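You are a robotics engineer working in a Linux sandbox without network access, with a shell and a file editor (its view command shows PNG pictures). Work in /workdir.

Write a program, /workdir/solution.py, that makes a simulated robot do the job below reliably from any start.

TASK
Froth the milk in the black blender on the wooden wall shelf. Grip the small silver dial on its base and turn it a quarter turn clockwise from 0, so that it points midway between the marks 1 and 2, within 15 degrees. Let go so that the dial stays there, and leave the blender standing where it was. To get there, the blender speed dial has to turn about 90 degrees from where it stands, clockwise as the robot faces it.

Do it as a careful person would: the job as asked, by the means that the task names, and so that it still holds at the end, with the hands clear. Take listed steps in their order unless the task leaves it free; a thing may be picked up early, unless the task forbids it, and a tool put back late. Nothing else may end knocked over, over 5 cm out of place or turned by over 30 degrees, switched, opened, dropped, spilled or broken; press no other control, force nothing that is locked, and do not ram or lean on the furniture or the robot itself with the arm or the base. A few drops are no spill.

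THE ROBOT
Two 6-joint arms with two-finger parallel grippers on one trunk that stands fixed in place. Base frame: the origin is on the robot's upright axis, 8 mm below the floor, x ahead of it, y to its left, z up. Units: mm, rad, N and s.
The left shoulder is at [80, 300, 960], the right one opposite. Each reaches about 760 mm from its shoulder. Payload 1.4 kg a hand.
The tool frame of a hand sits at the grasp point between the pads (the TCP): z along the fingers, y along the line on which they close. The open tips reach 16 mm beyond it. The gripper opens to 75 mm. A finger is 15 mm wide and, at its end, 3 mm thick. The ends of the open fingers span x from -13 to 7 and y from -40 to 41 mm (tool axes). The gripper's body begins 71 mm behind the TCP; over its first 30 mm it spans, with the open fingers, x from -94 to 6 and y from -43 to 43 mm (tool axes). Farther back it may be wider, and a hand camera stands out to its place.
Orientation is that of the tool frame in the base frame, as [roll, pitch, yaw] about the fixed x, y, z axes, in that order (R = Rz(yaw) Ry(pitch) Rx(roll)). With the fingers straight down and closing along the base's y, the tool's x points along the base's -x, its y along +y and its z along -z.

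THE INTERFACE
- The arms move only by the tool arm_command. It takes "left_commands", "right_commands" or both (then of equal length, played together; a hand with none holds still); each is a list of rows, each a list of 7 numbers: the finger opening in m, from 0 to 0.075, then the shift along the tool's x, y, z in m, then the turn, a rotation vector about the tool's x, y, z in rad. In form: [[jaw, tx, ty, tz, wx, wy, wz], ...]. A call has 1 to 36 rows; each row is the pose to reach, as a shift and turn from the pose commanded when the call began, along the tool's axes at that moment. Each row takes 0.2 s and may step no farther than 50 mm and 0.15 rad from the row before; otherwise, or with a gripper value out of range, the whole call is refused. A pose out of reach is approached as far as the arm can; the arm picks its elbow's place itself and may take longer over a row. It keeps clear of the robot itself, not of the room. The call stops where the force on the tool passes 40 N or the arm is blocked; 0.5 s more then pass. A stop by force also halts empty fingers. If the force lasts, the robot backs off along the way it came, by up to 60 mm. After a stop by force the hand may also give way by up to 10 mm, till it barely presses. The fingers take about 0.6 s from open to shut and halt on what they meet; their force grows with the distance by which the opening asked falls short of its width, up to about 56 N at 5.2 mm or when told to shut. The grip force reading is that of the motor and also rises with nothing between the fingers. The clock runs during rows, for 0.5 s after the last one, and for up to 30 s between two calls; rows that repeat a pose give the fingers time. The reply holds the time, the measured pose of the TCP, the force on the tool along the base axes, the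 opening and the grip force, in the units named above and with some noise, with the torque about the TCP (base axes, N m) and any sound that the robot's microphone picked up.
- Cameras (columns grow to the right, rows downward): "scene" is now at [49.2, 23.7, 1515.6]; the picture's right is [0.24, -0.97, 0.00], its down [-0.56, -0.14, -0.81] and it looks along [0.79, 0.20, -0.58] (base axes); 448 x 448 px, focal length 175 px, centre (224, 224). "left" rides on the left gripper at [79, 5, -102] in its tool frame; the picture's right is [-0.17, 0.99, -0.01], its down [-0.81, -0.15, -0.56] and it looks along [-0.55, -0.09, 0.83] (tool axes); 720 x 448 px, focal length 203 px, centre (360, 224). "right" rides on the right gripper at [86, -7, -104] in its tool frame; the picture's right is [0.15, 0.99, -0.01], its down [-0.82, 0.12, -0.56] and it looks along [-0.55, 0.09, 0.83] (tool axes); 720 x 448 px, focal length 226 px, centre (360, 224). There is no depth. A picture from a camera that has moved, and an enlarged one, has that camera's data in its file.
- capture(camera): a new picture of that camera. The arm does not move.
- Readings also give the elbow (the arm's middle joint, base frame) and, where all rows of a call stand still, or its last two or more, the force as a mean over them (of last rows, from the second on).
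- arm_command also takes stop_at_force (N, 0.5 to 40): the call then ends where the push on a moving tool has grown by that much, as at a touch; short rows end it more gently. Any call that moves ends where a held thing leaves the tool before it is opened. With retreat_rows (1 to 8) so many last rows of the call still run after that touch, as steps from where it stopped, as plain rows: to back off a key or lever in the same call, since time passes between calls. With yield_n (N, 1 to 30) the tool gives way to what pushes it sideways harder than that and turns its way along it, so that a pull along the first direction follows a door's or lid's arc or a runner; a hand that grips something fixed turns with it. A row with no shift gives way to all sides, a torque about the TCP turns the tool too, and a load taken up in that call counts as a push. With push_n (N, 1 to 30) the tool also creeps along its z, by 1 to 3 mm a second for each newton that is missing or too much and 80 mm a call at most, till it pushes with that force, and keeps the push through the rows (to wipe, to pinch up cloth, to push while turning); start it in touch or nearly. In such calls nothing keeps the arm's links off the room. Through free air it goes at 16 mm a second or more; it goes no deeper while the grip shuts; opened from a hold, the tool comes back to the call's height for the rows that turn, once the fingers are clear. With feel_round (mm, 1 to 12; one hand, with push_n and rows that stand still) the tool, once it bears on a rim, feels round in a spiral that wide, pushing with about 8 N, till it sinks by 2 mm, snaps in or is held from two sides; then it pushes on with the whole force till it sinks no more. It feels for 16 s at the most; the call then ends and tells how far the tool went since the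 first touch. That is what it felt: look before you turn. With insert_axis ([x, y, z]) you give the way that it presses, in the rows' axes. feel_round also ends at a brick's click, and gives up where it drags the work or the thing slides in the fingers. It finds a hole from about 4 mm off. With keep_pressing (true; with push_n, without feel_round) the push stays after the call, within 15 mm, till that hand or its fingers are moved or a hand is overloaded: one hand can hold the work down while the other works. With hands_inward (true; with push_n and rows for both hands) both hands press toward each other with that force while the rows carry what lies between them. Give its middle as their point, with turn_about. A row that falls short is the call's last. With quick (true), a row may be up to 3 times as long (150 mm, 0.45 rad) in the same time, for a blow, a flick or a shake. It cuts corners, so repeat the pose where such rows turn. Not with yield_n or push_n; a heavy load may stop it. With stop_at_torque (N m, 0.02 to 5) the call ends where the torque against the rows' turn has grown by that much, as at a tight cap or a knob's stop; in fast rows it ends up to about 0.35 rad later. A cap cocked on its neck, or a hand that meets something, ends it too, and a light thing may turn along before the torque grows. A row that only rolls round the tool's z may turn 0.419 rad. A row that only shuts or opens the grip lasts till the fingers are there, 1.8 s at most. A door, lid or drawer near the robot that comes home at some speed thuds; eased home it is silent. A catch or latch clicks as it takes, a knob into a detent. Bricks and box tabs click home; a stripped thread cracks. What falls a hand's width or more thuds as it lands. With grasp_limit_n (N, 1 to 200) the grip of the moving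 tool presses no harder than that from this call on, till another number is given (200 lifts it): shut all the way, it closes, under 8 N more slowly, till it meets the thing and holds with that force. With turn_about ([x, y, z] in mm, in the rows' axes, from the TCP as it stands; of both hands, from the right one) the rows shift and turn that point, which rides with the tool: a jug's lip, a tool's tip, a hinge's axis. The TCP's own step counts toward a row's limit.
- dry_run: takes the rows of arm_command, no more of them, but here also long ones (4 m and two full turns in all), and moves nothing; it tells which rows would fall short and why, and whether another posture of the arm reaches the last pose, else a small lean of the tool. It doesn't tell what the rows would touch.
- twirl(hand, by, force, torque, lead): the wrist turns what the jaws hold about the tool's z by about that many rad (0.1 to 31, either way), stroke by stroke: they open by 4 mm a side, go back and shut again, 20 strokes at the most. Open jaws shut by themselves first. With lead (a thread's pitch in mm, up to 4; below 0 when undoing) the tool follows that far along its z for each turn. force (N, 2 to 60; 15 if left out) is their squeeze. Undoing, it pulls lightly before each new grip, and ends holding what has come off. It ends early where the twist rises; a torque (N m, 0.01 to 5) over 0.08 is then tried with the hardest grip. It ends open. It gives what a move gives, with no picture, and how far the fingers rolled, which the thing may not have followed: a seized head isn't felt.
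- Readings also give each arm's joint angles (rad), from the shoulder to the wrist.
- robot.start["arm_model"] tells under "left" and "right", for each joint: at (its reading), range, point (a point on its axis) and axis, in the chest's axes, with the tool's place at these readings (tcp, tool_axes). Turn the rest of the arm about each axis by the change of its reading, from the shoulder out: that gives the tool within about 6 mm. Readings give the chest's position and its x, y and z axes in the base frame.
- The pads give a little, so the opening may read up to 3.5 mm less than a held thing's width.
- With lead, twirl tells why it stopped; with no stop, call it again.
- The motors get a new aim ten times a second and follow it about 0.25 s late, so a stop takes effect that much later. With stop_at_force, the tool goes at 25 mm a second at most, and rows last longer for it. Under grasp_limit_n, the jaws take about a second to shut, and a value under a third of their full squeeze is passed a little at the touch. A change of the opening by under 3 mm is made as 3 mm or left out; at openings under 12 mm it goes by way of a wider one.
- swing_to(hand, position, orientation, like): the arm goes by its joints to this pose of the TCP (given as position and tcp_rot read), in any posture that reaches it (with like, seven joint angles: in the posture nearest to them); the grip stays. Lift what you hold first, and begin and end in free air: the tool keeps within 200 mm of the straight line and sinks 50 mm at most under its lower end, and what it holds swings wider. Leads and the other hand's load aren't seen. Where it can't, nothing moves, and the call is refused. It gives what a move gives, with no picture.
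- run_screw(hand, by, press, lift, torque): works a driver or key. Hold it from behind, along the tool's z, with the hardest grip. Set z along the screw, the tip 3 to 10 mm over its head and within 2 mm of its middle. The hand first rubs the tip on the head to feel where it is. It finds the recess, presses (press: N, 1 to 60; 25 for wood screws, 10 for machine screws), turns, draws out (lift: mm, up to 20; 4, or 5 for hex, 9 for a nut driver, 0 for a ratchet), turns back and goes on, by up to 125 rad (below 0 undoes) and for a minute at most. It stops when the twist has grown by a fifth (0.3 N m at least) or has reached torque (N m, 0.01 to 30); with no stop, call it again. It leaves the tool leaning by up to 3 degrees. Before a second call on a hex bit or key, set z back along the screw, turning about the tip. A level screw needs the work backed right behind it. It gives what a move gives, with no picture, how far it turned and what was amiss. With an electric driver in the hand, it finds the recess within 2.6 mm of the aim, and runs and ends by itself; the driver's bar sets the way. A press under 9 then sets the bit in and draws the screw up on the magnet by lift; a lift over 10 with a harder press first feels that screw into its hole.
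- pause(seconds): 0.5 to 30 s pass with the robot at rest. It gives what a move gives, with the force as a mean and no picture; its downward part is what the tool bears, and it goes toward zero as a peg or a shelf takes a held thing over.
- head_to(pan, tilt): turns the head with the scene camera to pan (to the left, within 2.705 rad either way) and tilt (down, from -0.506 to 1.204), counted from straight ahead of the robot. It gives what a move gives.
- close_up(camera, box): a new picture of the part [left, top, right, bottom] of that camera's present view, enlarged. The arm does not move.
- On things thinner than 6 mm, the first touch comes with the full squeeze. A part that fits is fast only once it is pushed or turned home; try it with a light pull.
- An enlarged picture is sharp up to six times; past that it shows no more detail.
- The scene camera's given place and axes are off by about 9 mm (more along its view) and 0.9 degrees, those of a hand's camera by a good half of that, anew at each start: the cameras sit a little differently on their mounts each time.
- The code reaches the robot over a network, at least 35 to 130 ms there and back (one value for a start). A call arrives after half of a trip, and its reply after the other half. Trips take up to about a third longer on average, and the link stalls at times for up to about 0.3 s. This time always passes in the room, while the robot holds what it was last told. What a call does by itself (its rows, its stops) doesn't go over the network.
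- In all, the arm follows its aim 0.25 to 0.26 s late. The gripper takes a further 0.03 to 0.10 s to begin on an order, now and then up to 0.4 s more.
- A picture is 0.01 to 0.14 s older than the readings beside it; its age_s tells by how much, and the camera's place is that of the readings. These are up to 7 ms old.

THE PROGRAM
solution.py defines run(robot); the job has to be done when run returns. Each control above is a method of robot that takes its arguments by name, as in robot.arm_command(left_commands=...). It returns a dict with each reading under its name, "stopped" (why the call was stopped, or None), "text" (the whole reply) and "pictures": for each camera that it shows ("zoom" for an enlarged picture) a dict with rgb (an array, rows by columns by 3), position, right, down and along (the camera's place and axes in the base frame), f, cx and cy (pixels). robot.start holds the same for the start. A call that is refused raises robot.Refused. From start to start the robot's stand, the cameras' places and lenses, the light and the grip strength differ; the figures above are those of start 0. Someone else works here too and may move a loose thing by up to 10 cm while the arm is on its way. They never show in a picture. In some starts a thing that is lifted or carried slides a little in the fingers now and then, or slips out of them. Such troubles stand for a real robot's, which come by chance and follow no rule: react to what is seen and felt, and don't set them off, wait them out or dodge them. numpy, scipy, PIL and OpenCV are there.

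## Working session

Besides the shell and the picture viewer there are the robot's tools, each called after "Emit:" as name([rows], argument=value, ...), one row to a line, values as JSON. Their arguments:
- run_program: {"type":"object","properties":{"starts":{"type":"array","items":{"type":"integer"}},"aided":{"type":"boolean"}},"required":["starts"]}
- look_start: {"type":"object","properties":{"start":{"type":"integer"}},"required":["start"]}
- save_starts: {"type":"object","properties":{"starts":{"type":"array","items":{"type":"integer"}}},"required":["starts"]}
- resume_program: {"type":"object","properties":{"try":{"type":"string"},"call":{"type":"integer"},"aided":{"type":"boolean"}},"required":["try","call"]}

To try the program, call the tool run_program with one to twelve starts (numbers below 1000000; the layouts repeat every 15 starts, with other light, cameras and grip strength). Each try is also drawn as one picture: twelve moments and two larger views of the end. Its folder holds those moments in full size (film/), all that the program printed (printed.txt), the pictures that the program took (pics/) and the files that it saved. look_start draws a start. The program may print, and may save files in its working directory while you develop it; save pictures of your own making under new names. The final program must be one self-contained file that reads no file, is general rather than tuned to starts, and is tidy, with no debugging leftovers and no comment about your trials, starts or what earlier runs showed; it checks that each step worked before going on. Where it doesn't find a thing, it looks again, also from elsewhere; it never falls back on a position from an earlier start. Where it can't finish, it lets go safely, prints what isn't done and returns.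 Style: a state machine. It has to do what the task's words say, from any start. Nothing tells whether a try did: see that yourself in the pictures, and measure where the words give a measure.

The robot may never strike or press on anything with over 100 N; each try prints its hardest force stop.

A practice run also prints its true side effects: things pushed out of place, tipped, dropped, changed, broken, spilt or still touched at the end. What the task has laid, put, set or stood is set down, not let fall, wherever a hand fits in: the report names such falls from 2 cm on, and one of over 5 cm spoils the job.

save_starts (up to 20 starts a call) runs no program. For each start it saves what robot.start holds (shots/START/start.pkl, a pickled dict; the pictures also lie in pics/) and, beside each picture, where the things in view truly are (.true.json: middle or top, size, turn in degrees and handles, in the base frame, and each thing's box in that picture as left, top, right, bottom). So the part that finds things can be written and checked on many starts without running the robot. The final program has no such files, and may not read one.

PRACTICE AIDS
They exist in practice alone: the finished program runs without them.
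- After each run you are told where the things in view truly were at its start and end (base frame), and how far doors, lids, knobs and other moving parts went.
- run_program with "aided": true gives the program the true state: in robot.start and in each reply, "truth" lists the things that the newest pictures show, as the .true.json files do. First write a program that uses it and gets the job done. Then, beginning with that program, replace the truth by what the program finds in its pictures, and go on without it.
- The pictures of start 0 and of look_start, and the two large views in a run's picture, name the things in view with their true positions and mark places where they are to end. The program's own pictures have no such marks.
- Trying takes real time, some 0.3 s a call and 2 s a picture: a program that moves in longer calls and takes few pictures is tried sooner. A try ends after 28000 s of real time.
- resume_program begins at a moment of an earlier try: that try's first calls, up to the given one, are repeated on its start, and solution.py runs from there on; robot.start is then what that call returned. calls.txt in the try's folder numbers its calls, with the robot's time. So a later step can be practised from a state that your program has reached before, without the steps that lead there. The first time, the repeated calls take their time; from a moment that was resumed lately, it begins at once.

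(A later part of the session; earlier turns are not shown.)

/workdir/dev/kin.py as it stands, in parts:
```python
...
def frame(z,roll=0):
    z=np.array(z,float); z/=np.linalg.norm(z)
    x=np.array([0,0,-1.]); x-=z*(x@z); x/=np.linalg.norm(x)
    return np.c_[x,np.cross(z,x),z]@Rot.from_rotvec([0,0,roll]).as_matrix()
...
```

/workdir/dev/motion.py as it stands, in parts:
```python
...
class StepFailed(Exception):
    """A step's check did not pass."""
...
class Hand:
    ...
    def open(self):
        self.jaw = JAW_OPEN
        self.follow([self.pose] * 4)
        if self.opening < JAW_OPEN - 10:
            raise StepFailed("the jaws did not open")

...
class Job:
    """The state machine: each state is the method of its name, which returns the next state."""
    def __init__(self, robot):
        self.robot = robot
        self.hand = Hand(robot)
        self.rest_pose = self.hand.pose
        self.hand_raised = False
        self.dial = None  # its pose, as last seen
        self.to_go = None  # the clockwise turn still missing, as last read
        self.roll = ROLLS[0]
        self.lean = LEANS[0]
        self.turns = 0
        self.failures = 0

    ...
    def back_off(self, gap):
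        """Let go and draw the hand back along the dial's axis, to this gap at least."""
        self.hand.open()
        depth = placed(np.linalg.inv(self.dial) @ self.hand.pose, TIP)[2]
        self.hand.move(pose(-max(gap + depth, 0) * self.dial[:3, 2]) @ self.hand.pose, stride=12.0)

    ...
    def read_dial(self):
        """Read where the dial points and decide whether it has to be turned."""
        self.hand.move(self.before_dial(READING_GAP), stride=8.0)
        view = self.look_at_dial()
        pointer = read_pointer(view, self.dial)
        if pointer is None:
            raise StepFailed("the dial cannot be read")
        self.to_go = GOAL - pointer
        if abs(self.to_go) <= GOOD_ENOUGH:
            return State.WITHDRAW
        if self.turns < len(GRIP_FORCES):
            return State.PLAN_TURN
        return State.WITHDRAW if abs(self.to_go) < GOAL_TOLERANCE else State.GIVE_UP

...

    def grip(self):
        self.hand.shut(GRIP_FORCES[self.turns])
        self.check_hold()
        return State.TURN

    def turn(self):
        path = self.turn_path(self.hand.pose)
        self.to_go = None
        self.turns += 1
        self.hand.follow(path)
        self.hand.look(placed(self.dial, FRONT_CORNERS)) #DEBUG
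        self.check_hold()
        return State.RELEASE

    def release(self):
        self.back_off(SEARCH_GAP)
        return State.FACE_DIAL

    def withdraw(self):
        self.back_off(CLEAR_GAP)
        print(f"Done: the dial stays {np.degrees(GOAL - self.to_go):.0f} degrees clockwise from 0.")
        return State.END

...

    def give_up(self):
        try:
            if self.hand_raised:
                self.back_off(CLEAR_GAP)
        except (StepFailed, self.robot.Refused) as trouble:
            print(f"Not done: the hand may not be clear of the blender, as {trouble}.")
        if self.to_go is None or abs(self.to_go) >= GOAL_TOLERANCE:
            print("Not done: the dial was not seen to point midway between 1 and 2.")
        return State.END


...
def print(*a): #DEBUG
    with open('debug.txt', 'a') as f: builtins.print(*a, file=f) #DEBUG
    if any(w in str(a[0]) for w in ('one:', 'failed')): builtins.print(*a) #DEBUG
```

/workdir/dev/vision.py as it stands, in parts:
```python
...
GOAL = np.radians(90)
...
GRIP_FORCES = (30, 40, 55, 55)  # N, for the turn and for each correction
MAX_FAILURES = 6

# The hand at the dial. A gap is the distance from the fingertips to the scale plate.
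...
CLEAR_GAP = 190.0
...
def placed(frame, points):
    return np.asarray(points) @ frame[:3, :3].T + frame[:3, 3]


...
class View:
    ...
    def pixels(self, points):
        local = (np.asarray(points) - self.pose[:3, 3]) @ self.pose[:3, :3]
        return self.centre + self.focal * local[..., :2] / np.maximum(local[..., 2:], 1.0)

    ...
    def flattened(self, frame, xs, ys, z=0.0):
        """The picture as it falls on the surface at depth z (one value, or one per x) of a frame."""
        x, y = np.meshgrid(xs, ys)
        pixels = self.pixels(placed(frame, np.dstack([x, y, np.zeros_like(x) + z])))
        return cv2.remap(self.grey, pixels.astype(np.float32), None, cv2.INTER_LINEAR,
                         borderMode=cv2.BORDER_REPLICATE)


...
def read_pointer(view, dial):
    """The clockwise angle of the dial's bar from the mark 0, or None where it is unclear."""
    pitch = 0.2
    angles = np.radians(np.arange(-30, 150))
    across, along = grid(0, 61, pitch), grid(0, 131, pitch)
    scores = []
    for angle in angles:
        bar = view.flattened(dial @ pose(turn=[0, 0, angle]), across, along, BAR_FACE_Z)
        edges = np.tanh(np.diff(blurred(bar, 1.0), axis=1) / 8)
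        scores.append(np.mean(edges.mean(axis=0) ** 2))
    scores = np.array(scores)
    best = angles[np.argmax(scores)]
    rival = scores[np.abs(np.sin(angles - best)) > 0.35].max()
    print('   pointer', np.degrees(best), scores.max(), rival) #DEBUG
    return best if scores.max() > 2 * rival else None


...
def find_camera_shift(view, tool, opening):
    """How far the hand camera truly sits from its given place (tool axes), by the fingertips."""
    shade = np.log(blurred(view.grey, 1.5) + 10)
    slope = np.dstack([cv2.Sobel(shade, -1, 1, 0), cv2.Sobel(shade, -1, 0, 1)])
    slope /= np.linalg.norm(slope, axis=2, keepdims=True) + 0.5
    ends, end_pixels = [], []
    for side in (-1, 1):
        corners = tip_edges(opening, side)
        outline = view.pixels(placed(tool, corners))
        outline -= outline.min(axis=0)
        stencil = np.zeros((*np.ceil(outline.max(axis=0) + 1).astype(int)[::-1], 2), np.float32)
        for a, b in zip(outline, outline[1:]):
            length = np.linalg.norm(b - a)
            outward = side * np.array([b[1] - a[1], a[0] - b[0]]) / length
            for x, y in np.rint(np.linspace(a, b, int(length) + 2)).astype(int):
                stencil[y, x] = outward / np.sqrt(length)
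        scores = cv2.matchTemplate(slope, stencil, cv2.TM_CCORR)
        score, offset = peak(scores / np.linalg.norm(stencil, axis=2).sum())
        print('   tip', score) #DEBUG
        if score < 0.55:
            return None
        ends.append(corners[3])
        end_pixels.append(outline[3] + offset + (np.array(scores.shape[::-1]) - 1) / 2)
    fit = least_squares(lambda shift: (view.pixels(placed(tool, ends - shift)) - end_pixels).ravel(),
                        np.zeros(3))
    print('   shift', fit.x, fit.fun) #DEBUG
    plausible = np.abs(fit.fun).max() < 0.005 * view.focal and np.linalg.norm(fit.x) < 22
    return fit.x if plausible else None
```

View /workdir/pics/b.png

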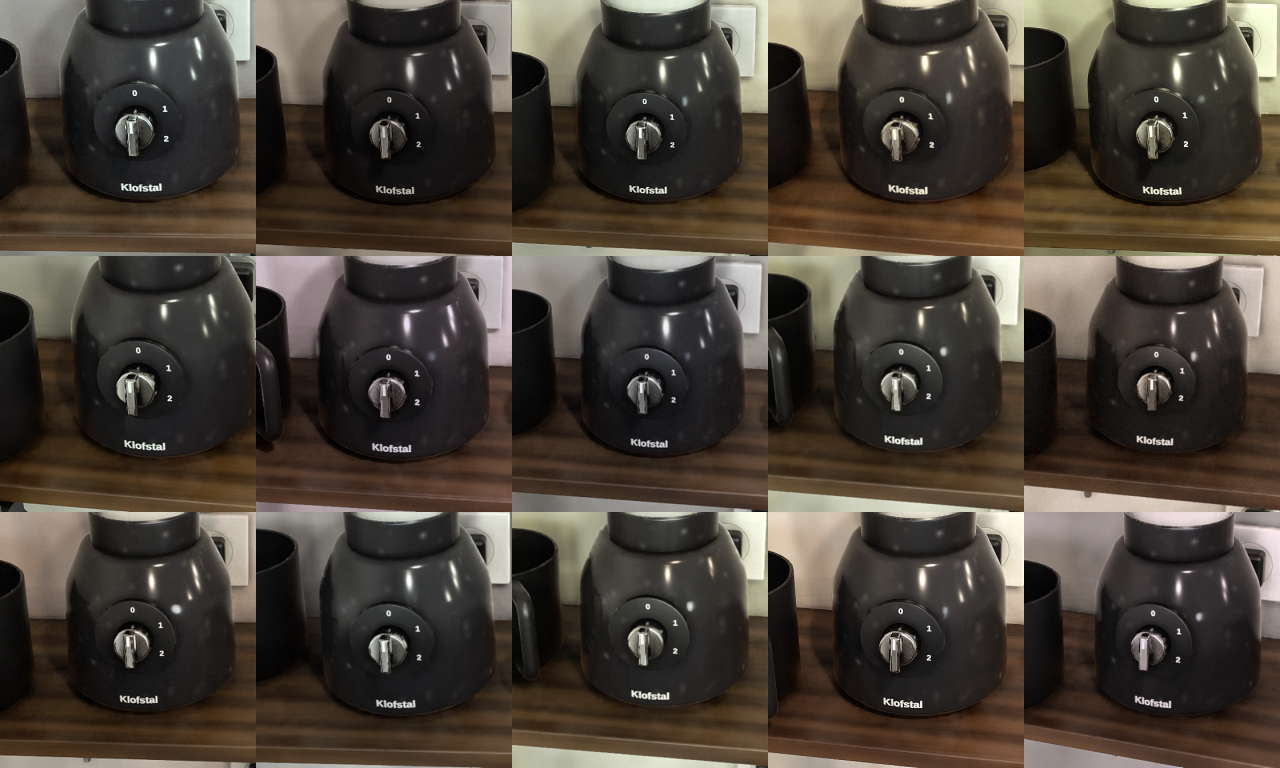

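```bash
cd /workdir; python3 - <<'EOF'
def sub(s,a,b):
    assert s.count(a)==1,(a,s.count(a)); return s.replace(a,b)
s=open('dev/vision.py').read()
s=sub(s,'''MAX_FAILURES = 6
''','''MAX_BLENDER_SHIFT = 40.0
MAX_FAILURES = 6
''')
open('dev/vision.py','w').write(s)
s=open('dev/motion.py').read()
s=sub(s,'''        self.to_go = None  # the clockwise''','''        self.untouched_place = None  # its place, as the hand saw it before the first turn
        self.to_go = None  # the clockwise''')
s=sub(s,'''        self.to_go = GOAL - pointer
''','''        self.to_go = GOAL - pointer
        if self.turns == 0:
            self.untouched_place = self.dial[:3, 3]
''')
s=sub(s,'''        self.back_off(CLEAR_GAP)
        print(f"Done: the dial stays {np.degrees(GOAL - self.to_go):.0f} degrees clockwise from 0.")
''','''        """Take the hand clear and tell how the dial and the blender were left."""
        self.back_off(CLEAR_GAP)
        angle = np.degrees(GOAL - self.to_go)
        shift = np.linalg.norm(self.dial[:3, 3] - self.untouched_place)
        if shift > MAX_BLENDER_SHIFT:
            print(f"Not done: the dial is set, but the blender stands {shift:.0f} mm out of place.")
        else:
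            print(f"Done: the dial stays {angle:.0f} degrees clockwise from 0.")
''')
s=sub(s,'''    def grip(self):
''','''    def grip(self):
        """Take the dial by the rim of its hub."""
''')
s=sub(s,'''    def turn(self):
''','''    def turn(self):
        """Roll the hand about the dial's axis; the dial's angle is unknown till it is read anew."""
''')
s=sub(s,'''    def release(self):
''','''    def release(self):
        """Let go and step back, to see where the dial stays."""
''')
s=sub(s,'''    def give_up(self):
''','''    def give_up(self):
        """Let go safely and tell what is not done."""
''')
open('dev/motion.py','w').write(s)
EOF
cat > dev/fault3.py <<'EOF'

# fault injection: giving up
MAX_FAILURES = 2
def _hold(self): raise StepFailed("forced")
Job.check_hold = _hold
EOF
cat dev/vision.py dev/motion.py | grep -v '#DEBUG' > dev/final.py; cat dev/final.py dev/fault3.py > solution.py; python3 -c "import solution"; python3 -m pyflakes dev/final.py 2>&1 | head; awk 'length>100{print FILENAME": "FNR}' dev/final.py; sed -n '1,50p' dev/final.py; sed -n '/^# -* the job/,$p' dev/final.py
```

```text
python3.13: No module named pyflakes
dev/final.py: 149
dev/final.py: 336
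"""Turn the blender's speed dial to midway between its marks 1 and 2 with the left hand.

The dial is located by the print around it: the marks 0, 1, 2 and the maker's name.
Poses are 4 x 4 matrices, lengths are in mm. The dial's frame sits where its axis meets the
scale plate: x to the right, y down and z into the blender, so clockwise is positive about z.
"""
from enum import Enum, auto

import cv2
import numpy as np
from scipy.optimize import least_squares
from scipy.spatial.transform import Rotation

# The job.
GOAL = np.radians(90)
GOAL_TOLERANCE = np.radians(15)
GOOD_ENOUGH = np.radians(6)
GRIP_FORCES = (30, 40, 55, 55)  # N, for the turn and for each correction
MAX_BLENDER_SHIFT = 40.0
MAX_FAILURES = 6

# The hand at the dial. A gap is the distance from the fingertips to the scale plate.
JAW_OPEN = 75.0
ROLLS = np.radians([-20, -35, -10])  # from these, the turning hand clears the things beside it
LEANS = np.radians([0, 5, 10])  # leaning brings the wrist nearer to the dial's axis, for reach
CLEAR_GAP = 190.0
SEARCH_GAP = 130.0
SEARCH_RISE = 35.0  # lifts the camera over the shelf's edge
READING_GAP = 90.0
APPROACH_GAPS = (60.0, 40.0, 27.0, 17.0, 10.0, 4.0)

# Where to look from, in the order of trying.
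HEAD_AIMS = ((0.15, 0.45), (0.6, 0.3), (-0.4, 0.3))  # pan, tilt
CALIBRATION_TURNS = ((-0.3, -0.1, 0), (-0.5, -0.1, 0), (-0.4, -0.35, 0), (-0.65, 0.1, 0))
SEARCH_SHIFTS = ((0, 0, 0), (0, -60, 0), (0, 60, 0), (90, 0, 0), (-90, 0, 0))
STEEPEST_SHELF_VIEW = np.radians(45)

# The blender's front, in the dial's frame.
HUB_DIAMETER = 34.0
BAR_FACE_Z = -25.0
MARK_PLACES = np.array([[-0.05, -27.83, 0.0], [24.18, -13.89, 0.0], [24.09, 13.88, 0.0]])
NAME_PLACES = np.array([[-13.03, 62.66, 2.3], [0.19, 62.66, 1.2], [13.43, 62.61, 2.2]])
BODY_RADIUS = 85.0
PLATE_LEAN = 0.05
FRONT_CORNERS = np.array([[x, y, 0] for x in (-35, 40) for y in (-42, 74)])

# The print, drawn at PRINT_PITCH mm a character.
PRINT_PITCH = 0.51
MARKS_PRINT = """
...:::......:+:.....:+++:..
# ---------------------------------------------------------------- the job

class State(Enum):
    FIND_DIAL = auto()
    RAISE_HAND = auto()
    CALIBRATE = auto()
    FACE_DIAL = auto()
    READ_DIAL = auto()
    PLAN_TURN = auto()
    APPROACH = auto()
    GRIP = auto()
    TURN = auto()
    RELEASE = auto()
    WITHDRAW = auto()
    RECOVER = auto()
    GIVE_UP = auto()
    END = auto()


class Job:
    """The state machine: each state is the method of its name, which returns the next state."""

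    def __init__(self, robot):
        self.robot = robot
        self.hand = Hand(robot)
        self.rest_pose = self.hand.pose
        self.hand_raised = False
        self.dial = None  # its pose, as last seen
        self.untouched_place = None  # its place, as the hand saw it before the first turn
        self.to_go = None  # the clockwise turn still missing, as last read
        self.roll = ROLLS[0]
        self.lean = LEANS[0]
        self.turns = 0
        self.failures = 0

    def run(self):
        state = State.FIND_DIAL
        while state is not State.END:
            try:
                state = getattr(self, state.name.lower())()
            except (StepFailed, self.robot.Refused) as trouble:
                print(f"{state.name} failed: {trouble}")
                self.failures += 1
                state = State.RECOVER if self.failures < MAX_FAILURES else State.GIVE_UP

    # Poses and checks that the states share.

    def before_dial(self, gap, lean=0.0):
        """The tool's pose with its fingertips about the dial's axis and its camera below."""
        return (self.dial @ pose([0, 0, -gap], [0, 0, np.pi / 2 + self.roll])
                @ pose(turn=[0, -lean, 0]) @ pose(-TIP))

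    def standby(self):
        """The tool's pose clear of the shelf and to the left of the head's line of sight."""
        return self.dial @ pose([-CLEAR_GAP, 0, -CLEAR_GAP], [0, 0, np.pi / 2]) @ pose(-TIP)

    def turn_path(self, tool):
        """The poses that carry a tool pose about the dial's axis by the missing turn."""
        held = np.linalg.inv(self.dial) @ tool
        return [self.dial @ pose(turn=[0, 0, self.to_go * part]) @ held
                for part in parts(int(abs(self.to_go) / 0.08) + 1)]

    def look_at_dial(self):
        """Bring the dial's pose up to date by a new view from the hand, and give that view."""
        view = self.hand.look(placed(self.dial, FRONT_CORNERS))
        dial = fit_dial(view, self.dial, turn_doubt=0.015, needed=3)
        if dial is None:
            raise StepFailed("the dial is no longer where it was")
        self.dial = dial
        return view

    def check_hold(self):
        if abs(self.hand.opening - HUB_DIAMETER) > 5:
            raise StepFailed(f"the jaws, {self.hand.opening:.0f} mm apart, do not hold the dial")

    def back_off(self, gap):
        """Let go and draw the hand back along the dial's axis, to this gap at least."""
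        self.hand.open()
        depth = placed(np.linalg.inv(self.dial) @ self.hand.pose, TIP)[2]
        self.hand.move(pose(-max(gap + depth, 0) * self.dial[:3, 2]) @ self.hand.pose, stride=12.0)

    # The states.

    def find_dial(self):
        """Look about with the head, and closely at whatever may be the blender's base."""
        headings = [upright_axes(yaw, PLATE_LEAN) for yaw in (-0.2, 0.0, 0.2)]
        for pan, tilt in HEAD_AIMS:
            self.robot.head_to(pan=pan, tilt=tilt)
            wide = View(self.robot.capture(camera="scene")["pictures"]["scene"])
            half = 0.17 * wide.focal
            for spot in np.clip(dark_spots(wide, 4), half, wide.size - half):
                view = close_up(self.robot, "scene", spot - half, spot + half)
                dial = search_dial(view, headings, np.geomspace(500, 900, 11),
                                   turn_doubt=np.array([0.012, 0.2, 0.012]))
                if dial is not None:
                    self.dial = dial
                    return State.CALIBRATE if self.hand_raised else State.RAISE_HAND
        raise StepFailed("the blender's dial is nowhere in sight")

    def raise_hand(self):
        """Draw the hand in from under the shelf, then bring it up with the fingers level."""
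        self.hand.move(pose([-75, -10, 45]) @ self.rest_pose @ pose(turn=[0, -0.4, 0]))
        self.hand_raised = True
        self.hand.move(self.standby())
        return State.CALIBRATE

    def calibrate(self):
        """Find how the camera sits on the hand, from the fingertips held against the wall."""
        around_tips = [[x, y, 12] for x in (-22, 28) for y in (-58, 58)]
        for turn in CALIBRATION_TURNS:
            if self.hand.camera_shift is None:
                self.hand.move(self.standby() @ pose(turn=turn))
                view = self.hand.look(placed(self.hand.pose, around_tips))
                self.hand.camera_shift = find_camera_shift(view, self.hand.pose, self.hand.opening)
        if self.hand.camera_shift is None:
            raise StepFailed("the hand camera does not make out the fingertips")
        return State.FACE_DIAL

    def face_dial(self):
        """Find the dial anew with the hand camera, which ties it to the fingers."""
        self.hand.move(pose([0, 0, SEARCH_RISE]) @ self.before_dial(SEARCH_GAP))
        around_front = FRONT_CORNERS + 40 * np.sign(FRONT_CORNERS)
        rolls = [(self.dial @ pose(turn=[0, 0, roll]))[:3, :3] for roll in grid(0, 5, 0.08)]
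        for shift in SEARCH_SHIFTS:
            view = self.hand.look(placed(self.dial, around_front + shift))
            distance = np.linalg.norm(placed(self.dial, shift) - view.pose[:3, 3])
            dial = search_dial(view, rolls, distance * 1.06 ** np.arange(-5, 6), turn_doubt=0.06)
            if dial is not None:
                self.dial = dial
                return State.READ_DIAL
        raise StepFailed("the hand camera does not see the dial")

    def read_dial(self):
        """Read where the dial points and decide whether it has to be turned."""
        self.hand.move(self.before_dial(READING_GAP), stride=8.0)
        view = self.look_at_dial()
        pointer = read_pointer(view, self.dial)
        if pointer is None:
            raise StepFailed("the dial cannot be read")
        self.to_go = GOAL - pointer
        if self.turns == 0:
            self.untouched_place = self.dial[:3, 3]
        if abs(self.to_go) <= GOOD_ENOUGH:
            return State.WITHDRAW
        if self.turns < len(GRIP_FORCES):
            return State.PLAN_TURN
        return State.WITHDRAW if abs(self.to_go) < GOAL_TOLERANCE else State.GIVE_UP

    def plan_turn(self):
        """Choose the least lean of the hand with which the whole turn is in reach."""
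        for lean in LEANS:
            grip = self.before_dial(APPROACH_GAPS[-1], lean=lean)
            if self.hand.reaches([grip] + self.turn_path(grip)):
                self.lean = lean
                return State.APPROACH
        raise StepFailed("the dial is out of reach")

    def approach(self):
        """Close in step by step, lined up ever more finely by a picture after each step."""
        for gap in APPROACH_GAPS:
            for _ in range(5):
                self.hand.move(self.before_dial(gap, lean=self.lean), stride=6.0)
                self.look_at_dial()
                if self.hand.distance_to(self.before_dial(gap, lean=self.lean)) < 2.5 + gap / 4:
                    break
            else:
                raise StepFailed("the fingers do not line up with the dial")
        return State.GRIP

    def grip(self):
        """Take the dial by the rim of its hub."""
        self.hand.shut(GRIP_FORCES[self.turns])
        self.check_hold()
        return State.TURN

    def turn(self):
        """Roll the hand about the dial's axis; the dial's angle is unknown till it is read anew."""
        path = self.turn_path(self.hand.pose)
        self.to_go = None
        self.turns += 1
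        self.hand.follow(path)
        self.check_hold()
        return State.RELEASE

    def release(self):
        """Let go and step back, to see where the dial stays."""
        self.back_off(SEARCH_GAP)
        return State.FACE_DIAL

    def withdraw(self):
        """Take the hand clear and tell how the dial and the blender were left."""
        self.back_off(CLEAR_GAP)
        angle = np.degrees(GOAL - self.to_go)
        shift = np.linalg.norm(self.dial[:3, 3] - self.untouched_place)
        if shift > MAX_BLENDER_SHIFT:
            print(f"Not done: the dial is set, but the blender stands {shift:.0f} mm out of place.")
        else:
            print(f"Done: the dial stays {angle:.0f} degrees clockwise from 0.")
        return State.END

    def recover(self):
        """Get the hand out of the head's view and start over, with the wrist rolled otherwise."""
        self.roll = ROLLS[self.failures % len(ROLLS)]
        if self.hand_raised:
            self.back_off(CLEAR_GAP)
            self.hand.move(self.standby())
        return State.FIND_DIAL

    def give_up(self):
        """Let go safely and tell what is not done."""
        try:
            if self.hand_raised:
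                self.back_off(CLEAR_GAP)
        except (StepFailed, self.robot.Refused) as trouble:
            print(f"Not done: the hand may not be clear of the blender, as {trouble}.")
        if self.to_go is None or abs(self.to_go) >= GOAL_TOLERANCE:
            print("Not done: the dial was not seen to point midway between 1 and 2.")
        return State.END


def run(robot):
    Job(robot).run()
```

Emit:
run_program(starts=[5], aided=true)

```text
start 5: the program ran to its end; ended at 62 s after 51 calls; force stops 0; side effects: none; picture: runs/012_start5/film.png
truly, at the start (base frame, mm): blender speed dial middle [544.0, 181.0, 1209.0], turned to 0.0 degrees (shut 0.0, open 120.0); air fryer timer dial middle [359.0, -235.0, 944.0], turned to 0.0 degrees (shut 0.0, open 270.0); air fryer basket middle [409.0, -188.0, 815.0], slid to 0.0 (shut 0.0, open 125.0); air fryer middle [471.0, -186.0, 871.0], turned -88.0 degrees; air fryer temperature dial middle [356.0, -145.0, 944.0], turned to 0.0 degrees (shut 0.0, open 270.0); black chocolate jug middle [551.0, 346.0, 1181.0], turned 172.0 degrees; steel tray middle [579.0, -183.0, 735.0], turned -88.0 degrees; checked cloth middle [416.0, 14.0, 675.0], its own corners [[405.0, 61.0, 621.0], [397.0, -32.0, 616.0], [433.0, -31.0, 620.0], [446.0, 65.0, 618.0]], 27% lying open; tall steel cup middle [573.0, 15.0, 741.0], turned 2.0 degrees; kettle switch middle [584.0, -276.0, 1162.0], turned to 0.0 degrees (shut 0.0, open 14.0); blender middle [637.0, 184.0, 1200.0], turned -88.0 degrees; sunflower oil bottle middle [594.0, -342.0, 1241.0], turned -92.0 degrees; air fryer plug middle [748.0, 78.0, 914.0], turned -88.0 degrees; quilted pot holder middle [747.0, -431.0, 698.0], turned 2.0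 degrees; kettle base middle [653.0, -189.0, 1136.0], turned -68.0 degrees; kettle base cord middle [725.0, -339.0, 1139.0]
truly, at the end (base frame, mm): blender speed dial middle [544.0, 181.0, 1209.0], turned to 0.1 degrees (shut 0.0, open 120.0); air fryer timer dial middle [359.0, -235.0, 944.0], turned to 0.0 degrees (shut 0.0, open 270.0); air fryer basket middle [409.0, -188.0, 815.0], slid to 0.0 (shut 0.0, open 125.0); air fryer middle [471.0, -186.0, 871.0], turned -88.0 degrees; air fryer temperature dial middle [356.0, -145.0, 944.0], turned to 0.0 degrees (shut 0.0, open 270.0); black chocolate jug middle [551.0, 346.0, 1181.0], turned 172.0 degrees; blender middle [637.0, 184.0, 1200.0], turned -88.0 degrees; cream measuring jug middle [574.0, -43.0, 1168.0], turned -138.0 degrees; blender jug middle [637.0, 159.0, 1377.0], turned -88.0 degrees; steel tray middle [579.0, -183.0, 735.0], turned -88.0 degrees; kettle switch middle [584.0, -276.0, 1162.0], turned to 0.0 degrees (shut 0.0, open 14.0); blender lid middle [636.0, 184.0, 1487.0], turned -88.0 degrees; sunflower oil bottle middle [594.0, -342.0, 1241.0], turned -92.0 degrees; quilted pot holder middle [747.0, -431.0, 698.0], turned 2.0 degrees; kettle base middle [653.0, -189.0, 1136.0], turned -68.0 degrees; kettle base cord middle [725.0, -339.0, 1139.0]
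truly, parts that move: blender speed dial turns from 0 (shut) to 120 (open) degrees: 0 at the start, 0 to 0.1 on the way, 0.1 at the end; air fryer timer dial turns from 0 (shut) to 270 (open) degrees: 0 at the start, 0 to 0 on the way, 0 at the end; air fryer basket slides from 0 (shut) to 125 (open) mm: 0 at the start, 0 to 0 on the way, 0 at the end; air fryer temperature dial turns from 0 (shut) to 270 (open) degrees: 0 at the start, 0 to 0 on the way, 0 at the end; kettle switch turns from 0 (shut) to 14 (open) degrees: 0 at the start, 0 to 0 on the way, 0 at the end; kettle lid turns from 0 (shut) to 82 (open) degrees: -0 at the start, -0 to -0 on the way, -0 at the end
GRIP failed: forced
GRIP failed: forced
Not done: the dial was not seen to point midway between 1 and 2.
```

```bash
cd /workdir; python3 - <<'EOF'
def sub(s,a,b):
    assert s.count(a)==1,(a,s.count(a)); return s.replace(a,b)
s=open('dev/vision.py').read()
s=sub(s,'''HUB_DIAMETER = 34.0
''','''DIAL_TRAVEL = np.radians(120)
HUB_DIAMETER = 34.0
''')
s=sub(s,'''    return best if scores.max() > 2 * rival else None
''','''    plausible = scores.max() > 2 * rival and -0.15 < best < DIAL_TRAVEL + 0.15
    return best if plausible else None
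''')
s=sub(s,'"""The picture as it falls on the surface at depth z (one value, or one per x) of a frame."""','"""The picture as it falls on a frame\'s surface at depth z (one value, or one per x)."""')
s=sub(s,'''    fit = least_squares(lambda shift: (view.pixels(placed(tool, ends - shift)) - end_pixels).ravel(),
                        np.zeros(3))
''','''    fit = least_squares(
        lambda shift: (view.pixels(placed(tool, ends - shift)) - end_pixels).ravel(), np.zeros(3))
''')
open('dev/vision.py','w').write(s)
EOF
cat dev/vision.py dev/motion.py | grep -v '#DEBUG' > solution.py; python3 -c "import solution"; awk 'length>100{print FILENAME": "FNR}' solution.py; grep -n "LOG\|DEBUG\|pickle\|open(\|truth\|print(" solution.py; wc -l solution.py; md5sum solution.py
```

```text
401:    def open(self):
462:                print(f"{state.name} failed: {trouble}")
498:        self.hand.open()
616:            print(f"Not done: the dial is set, but the blender stands {shift:.0f} mm out of place.")
618:            print(f"Done: the dial stays {angle:.0f} degrees clockwise from 0.")
635:            print(f"Not done: the hand may not be clear of the blender, as {trouble}.")
637:            print("Not done: the dial was not seen to point midway between 1 and 2.")
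642 solution.py
bad8434eef60a71653880fa723aa73fd  solution.py
```

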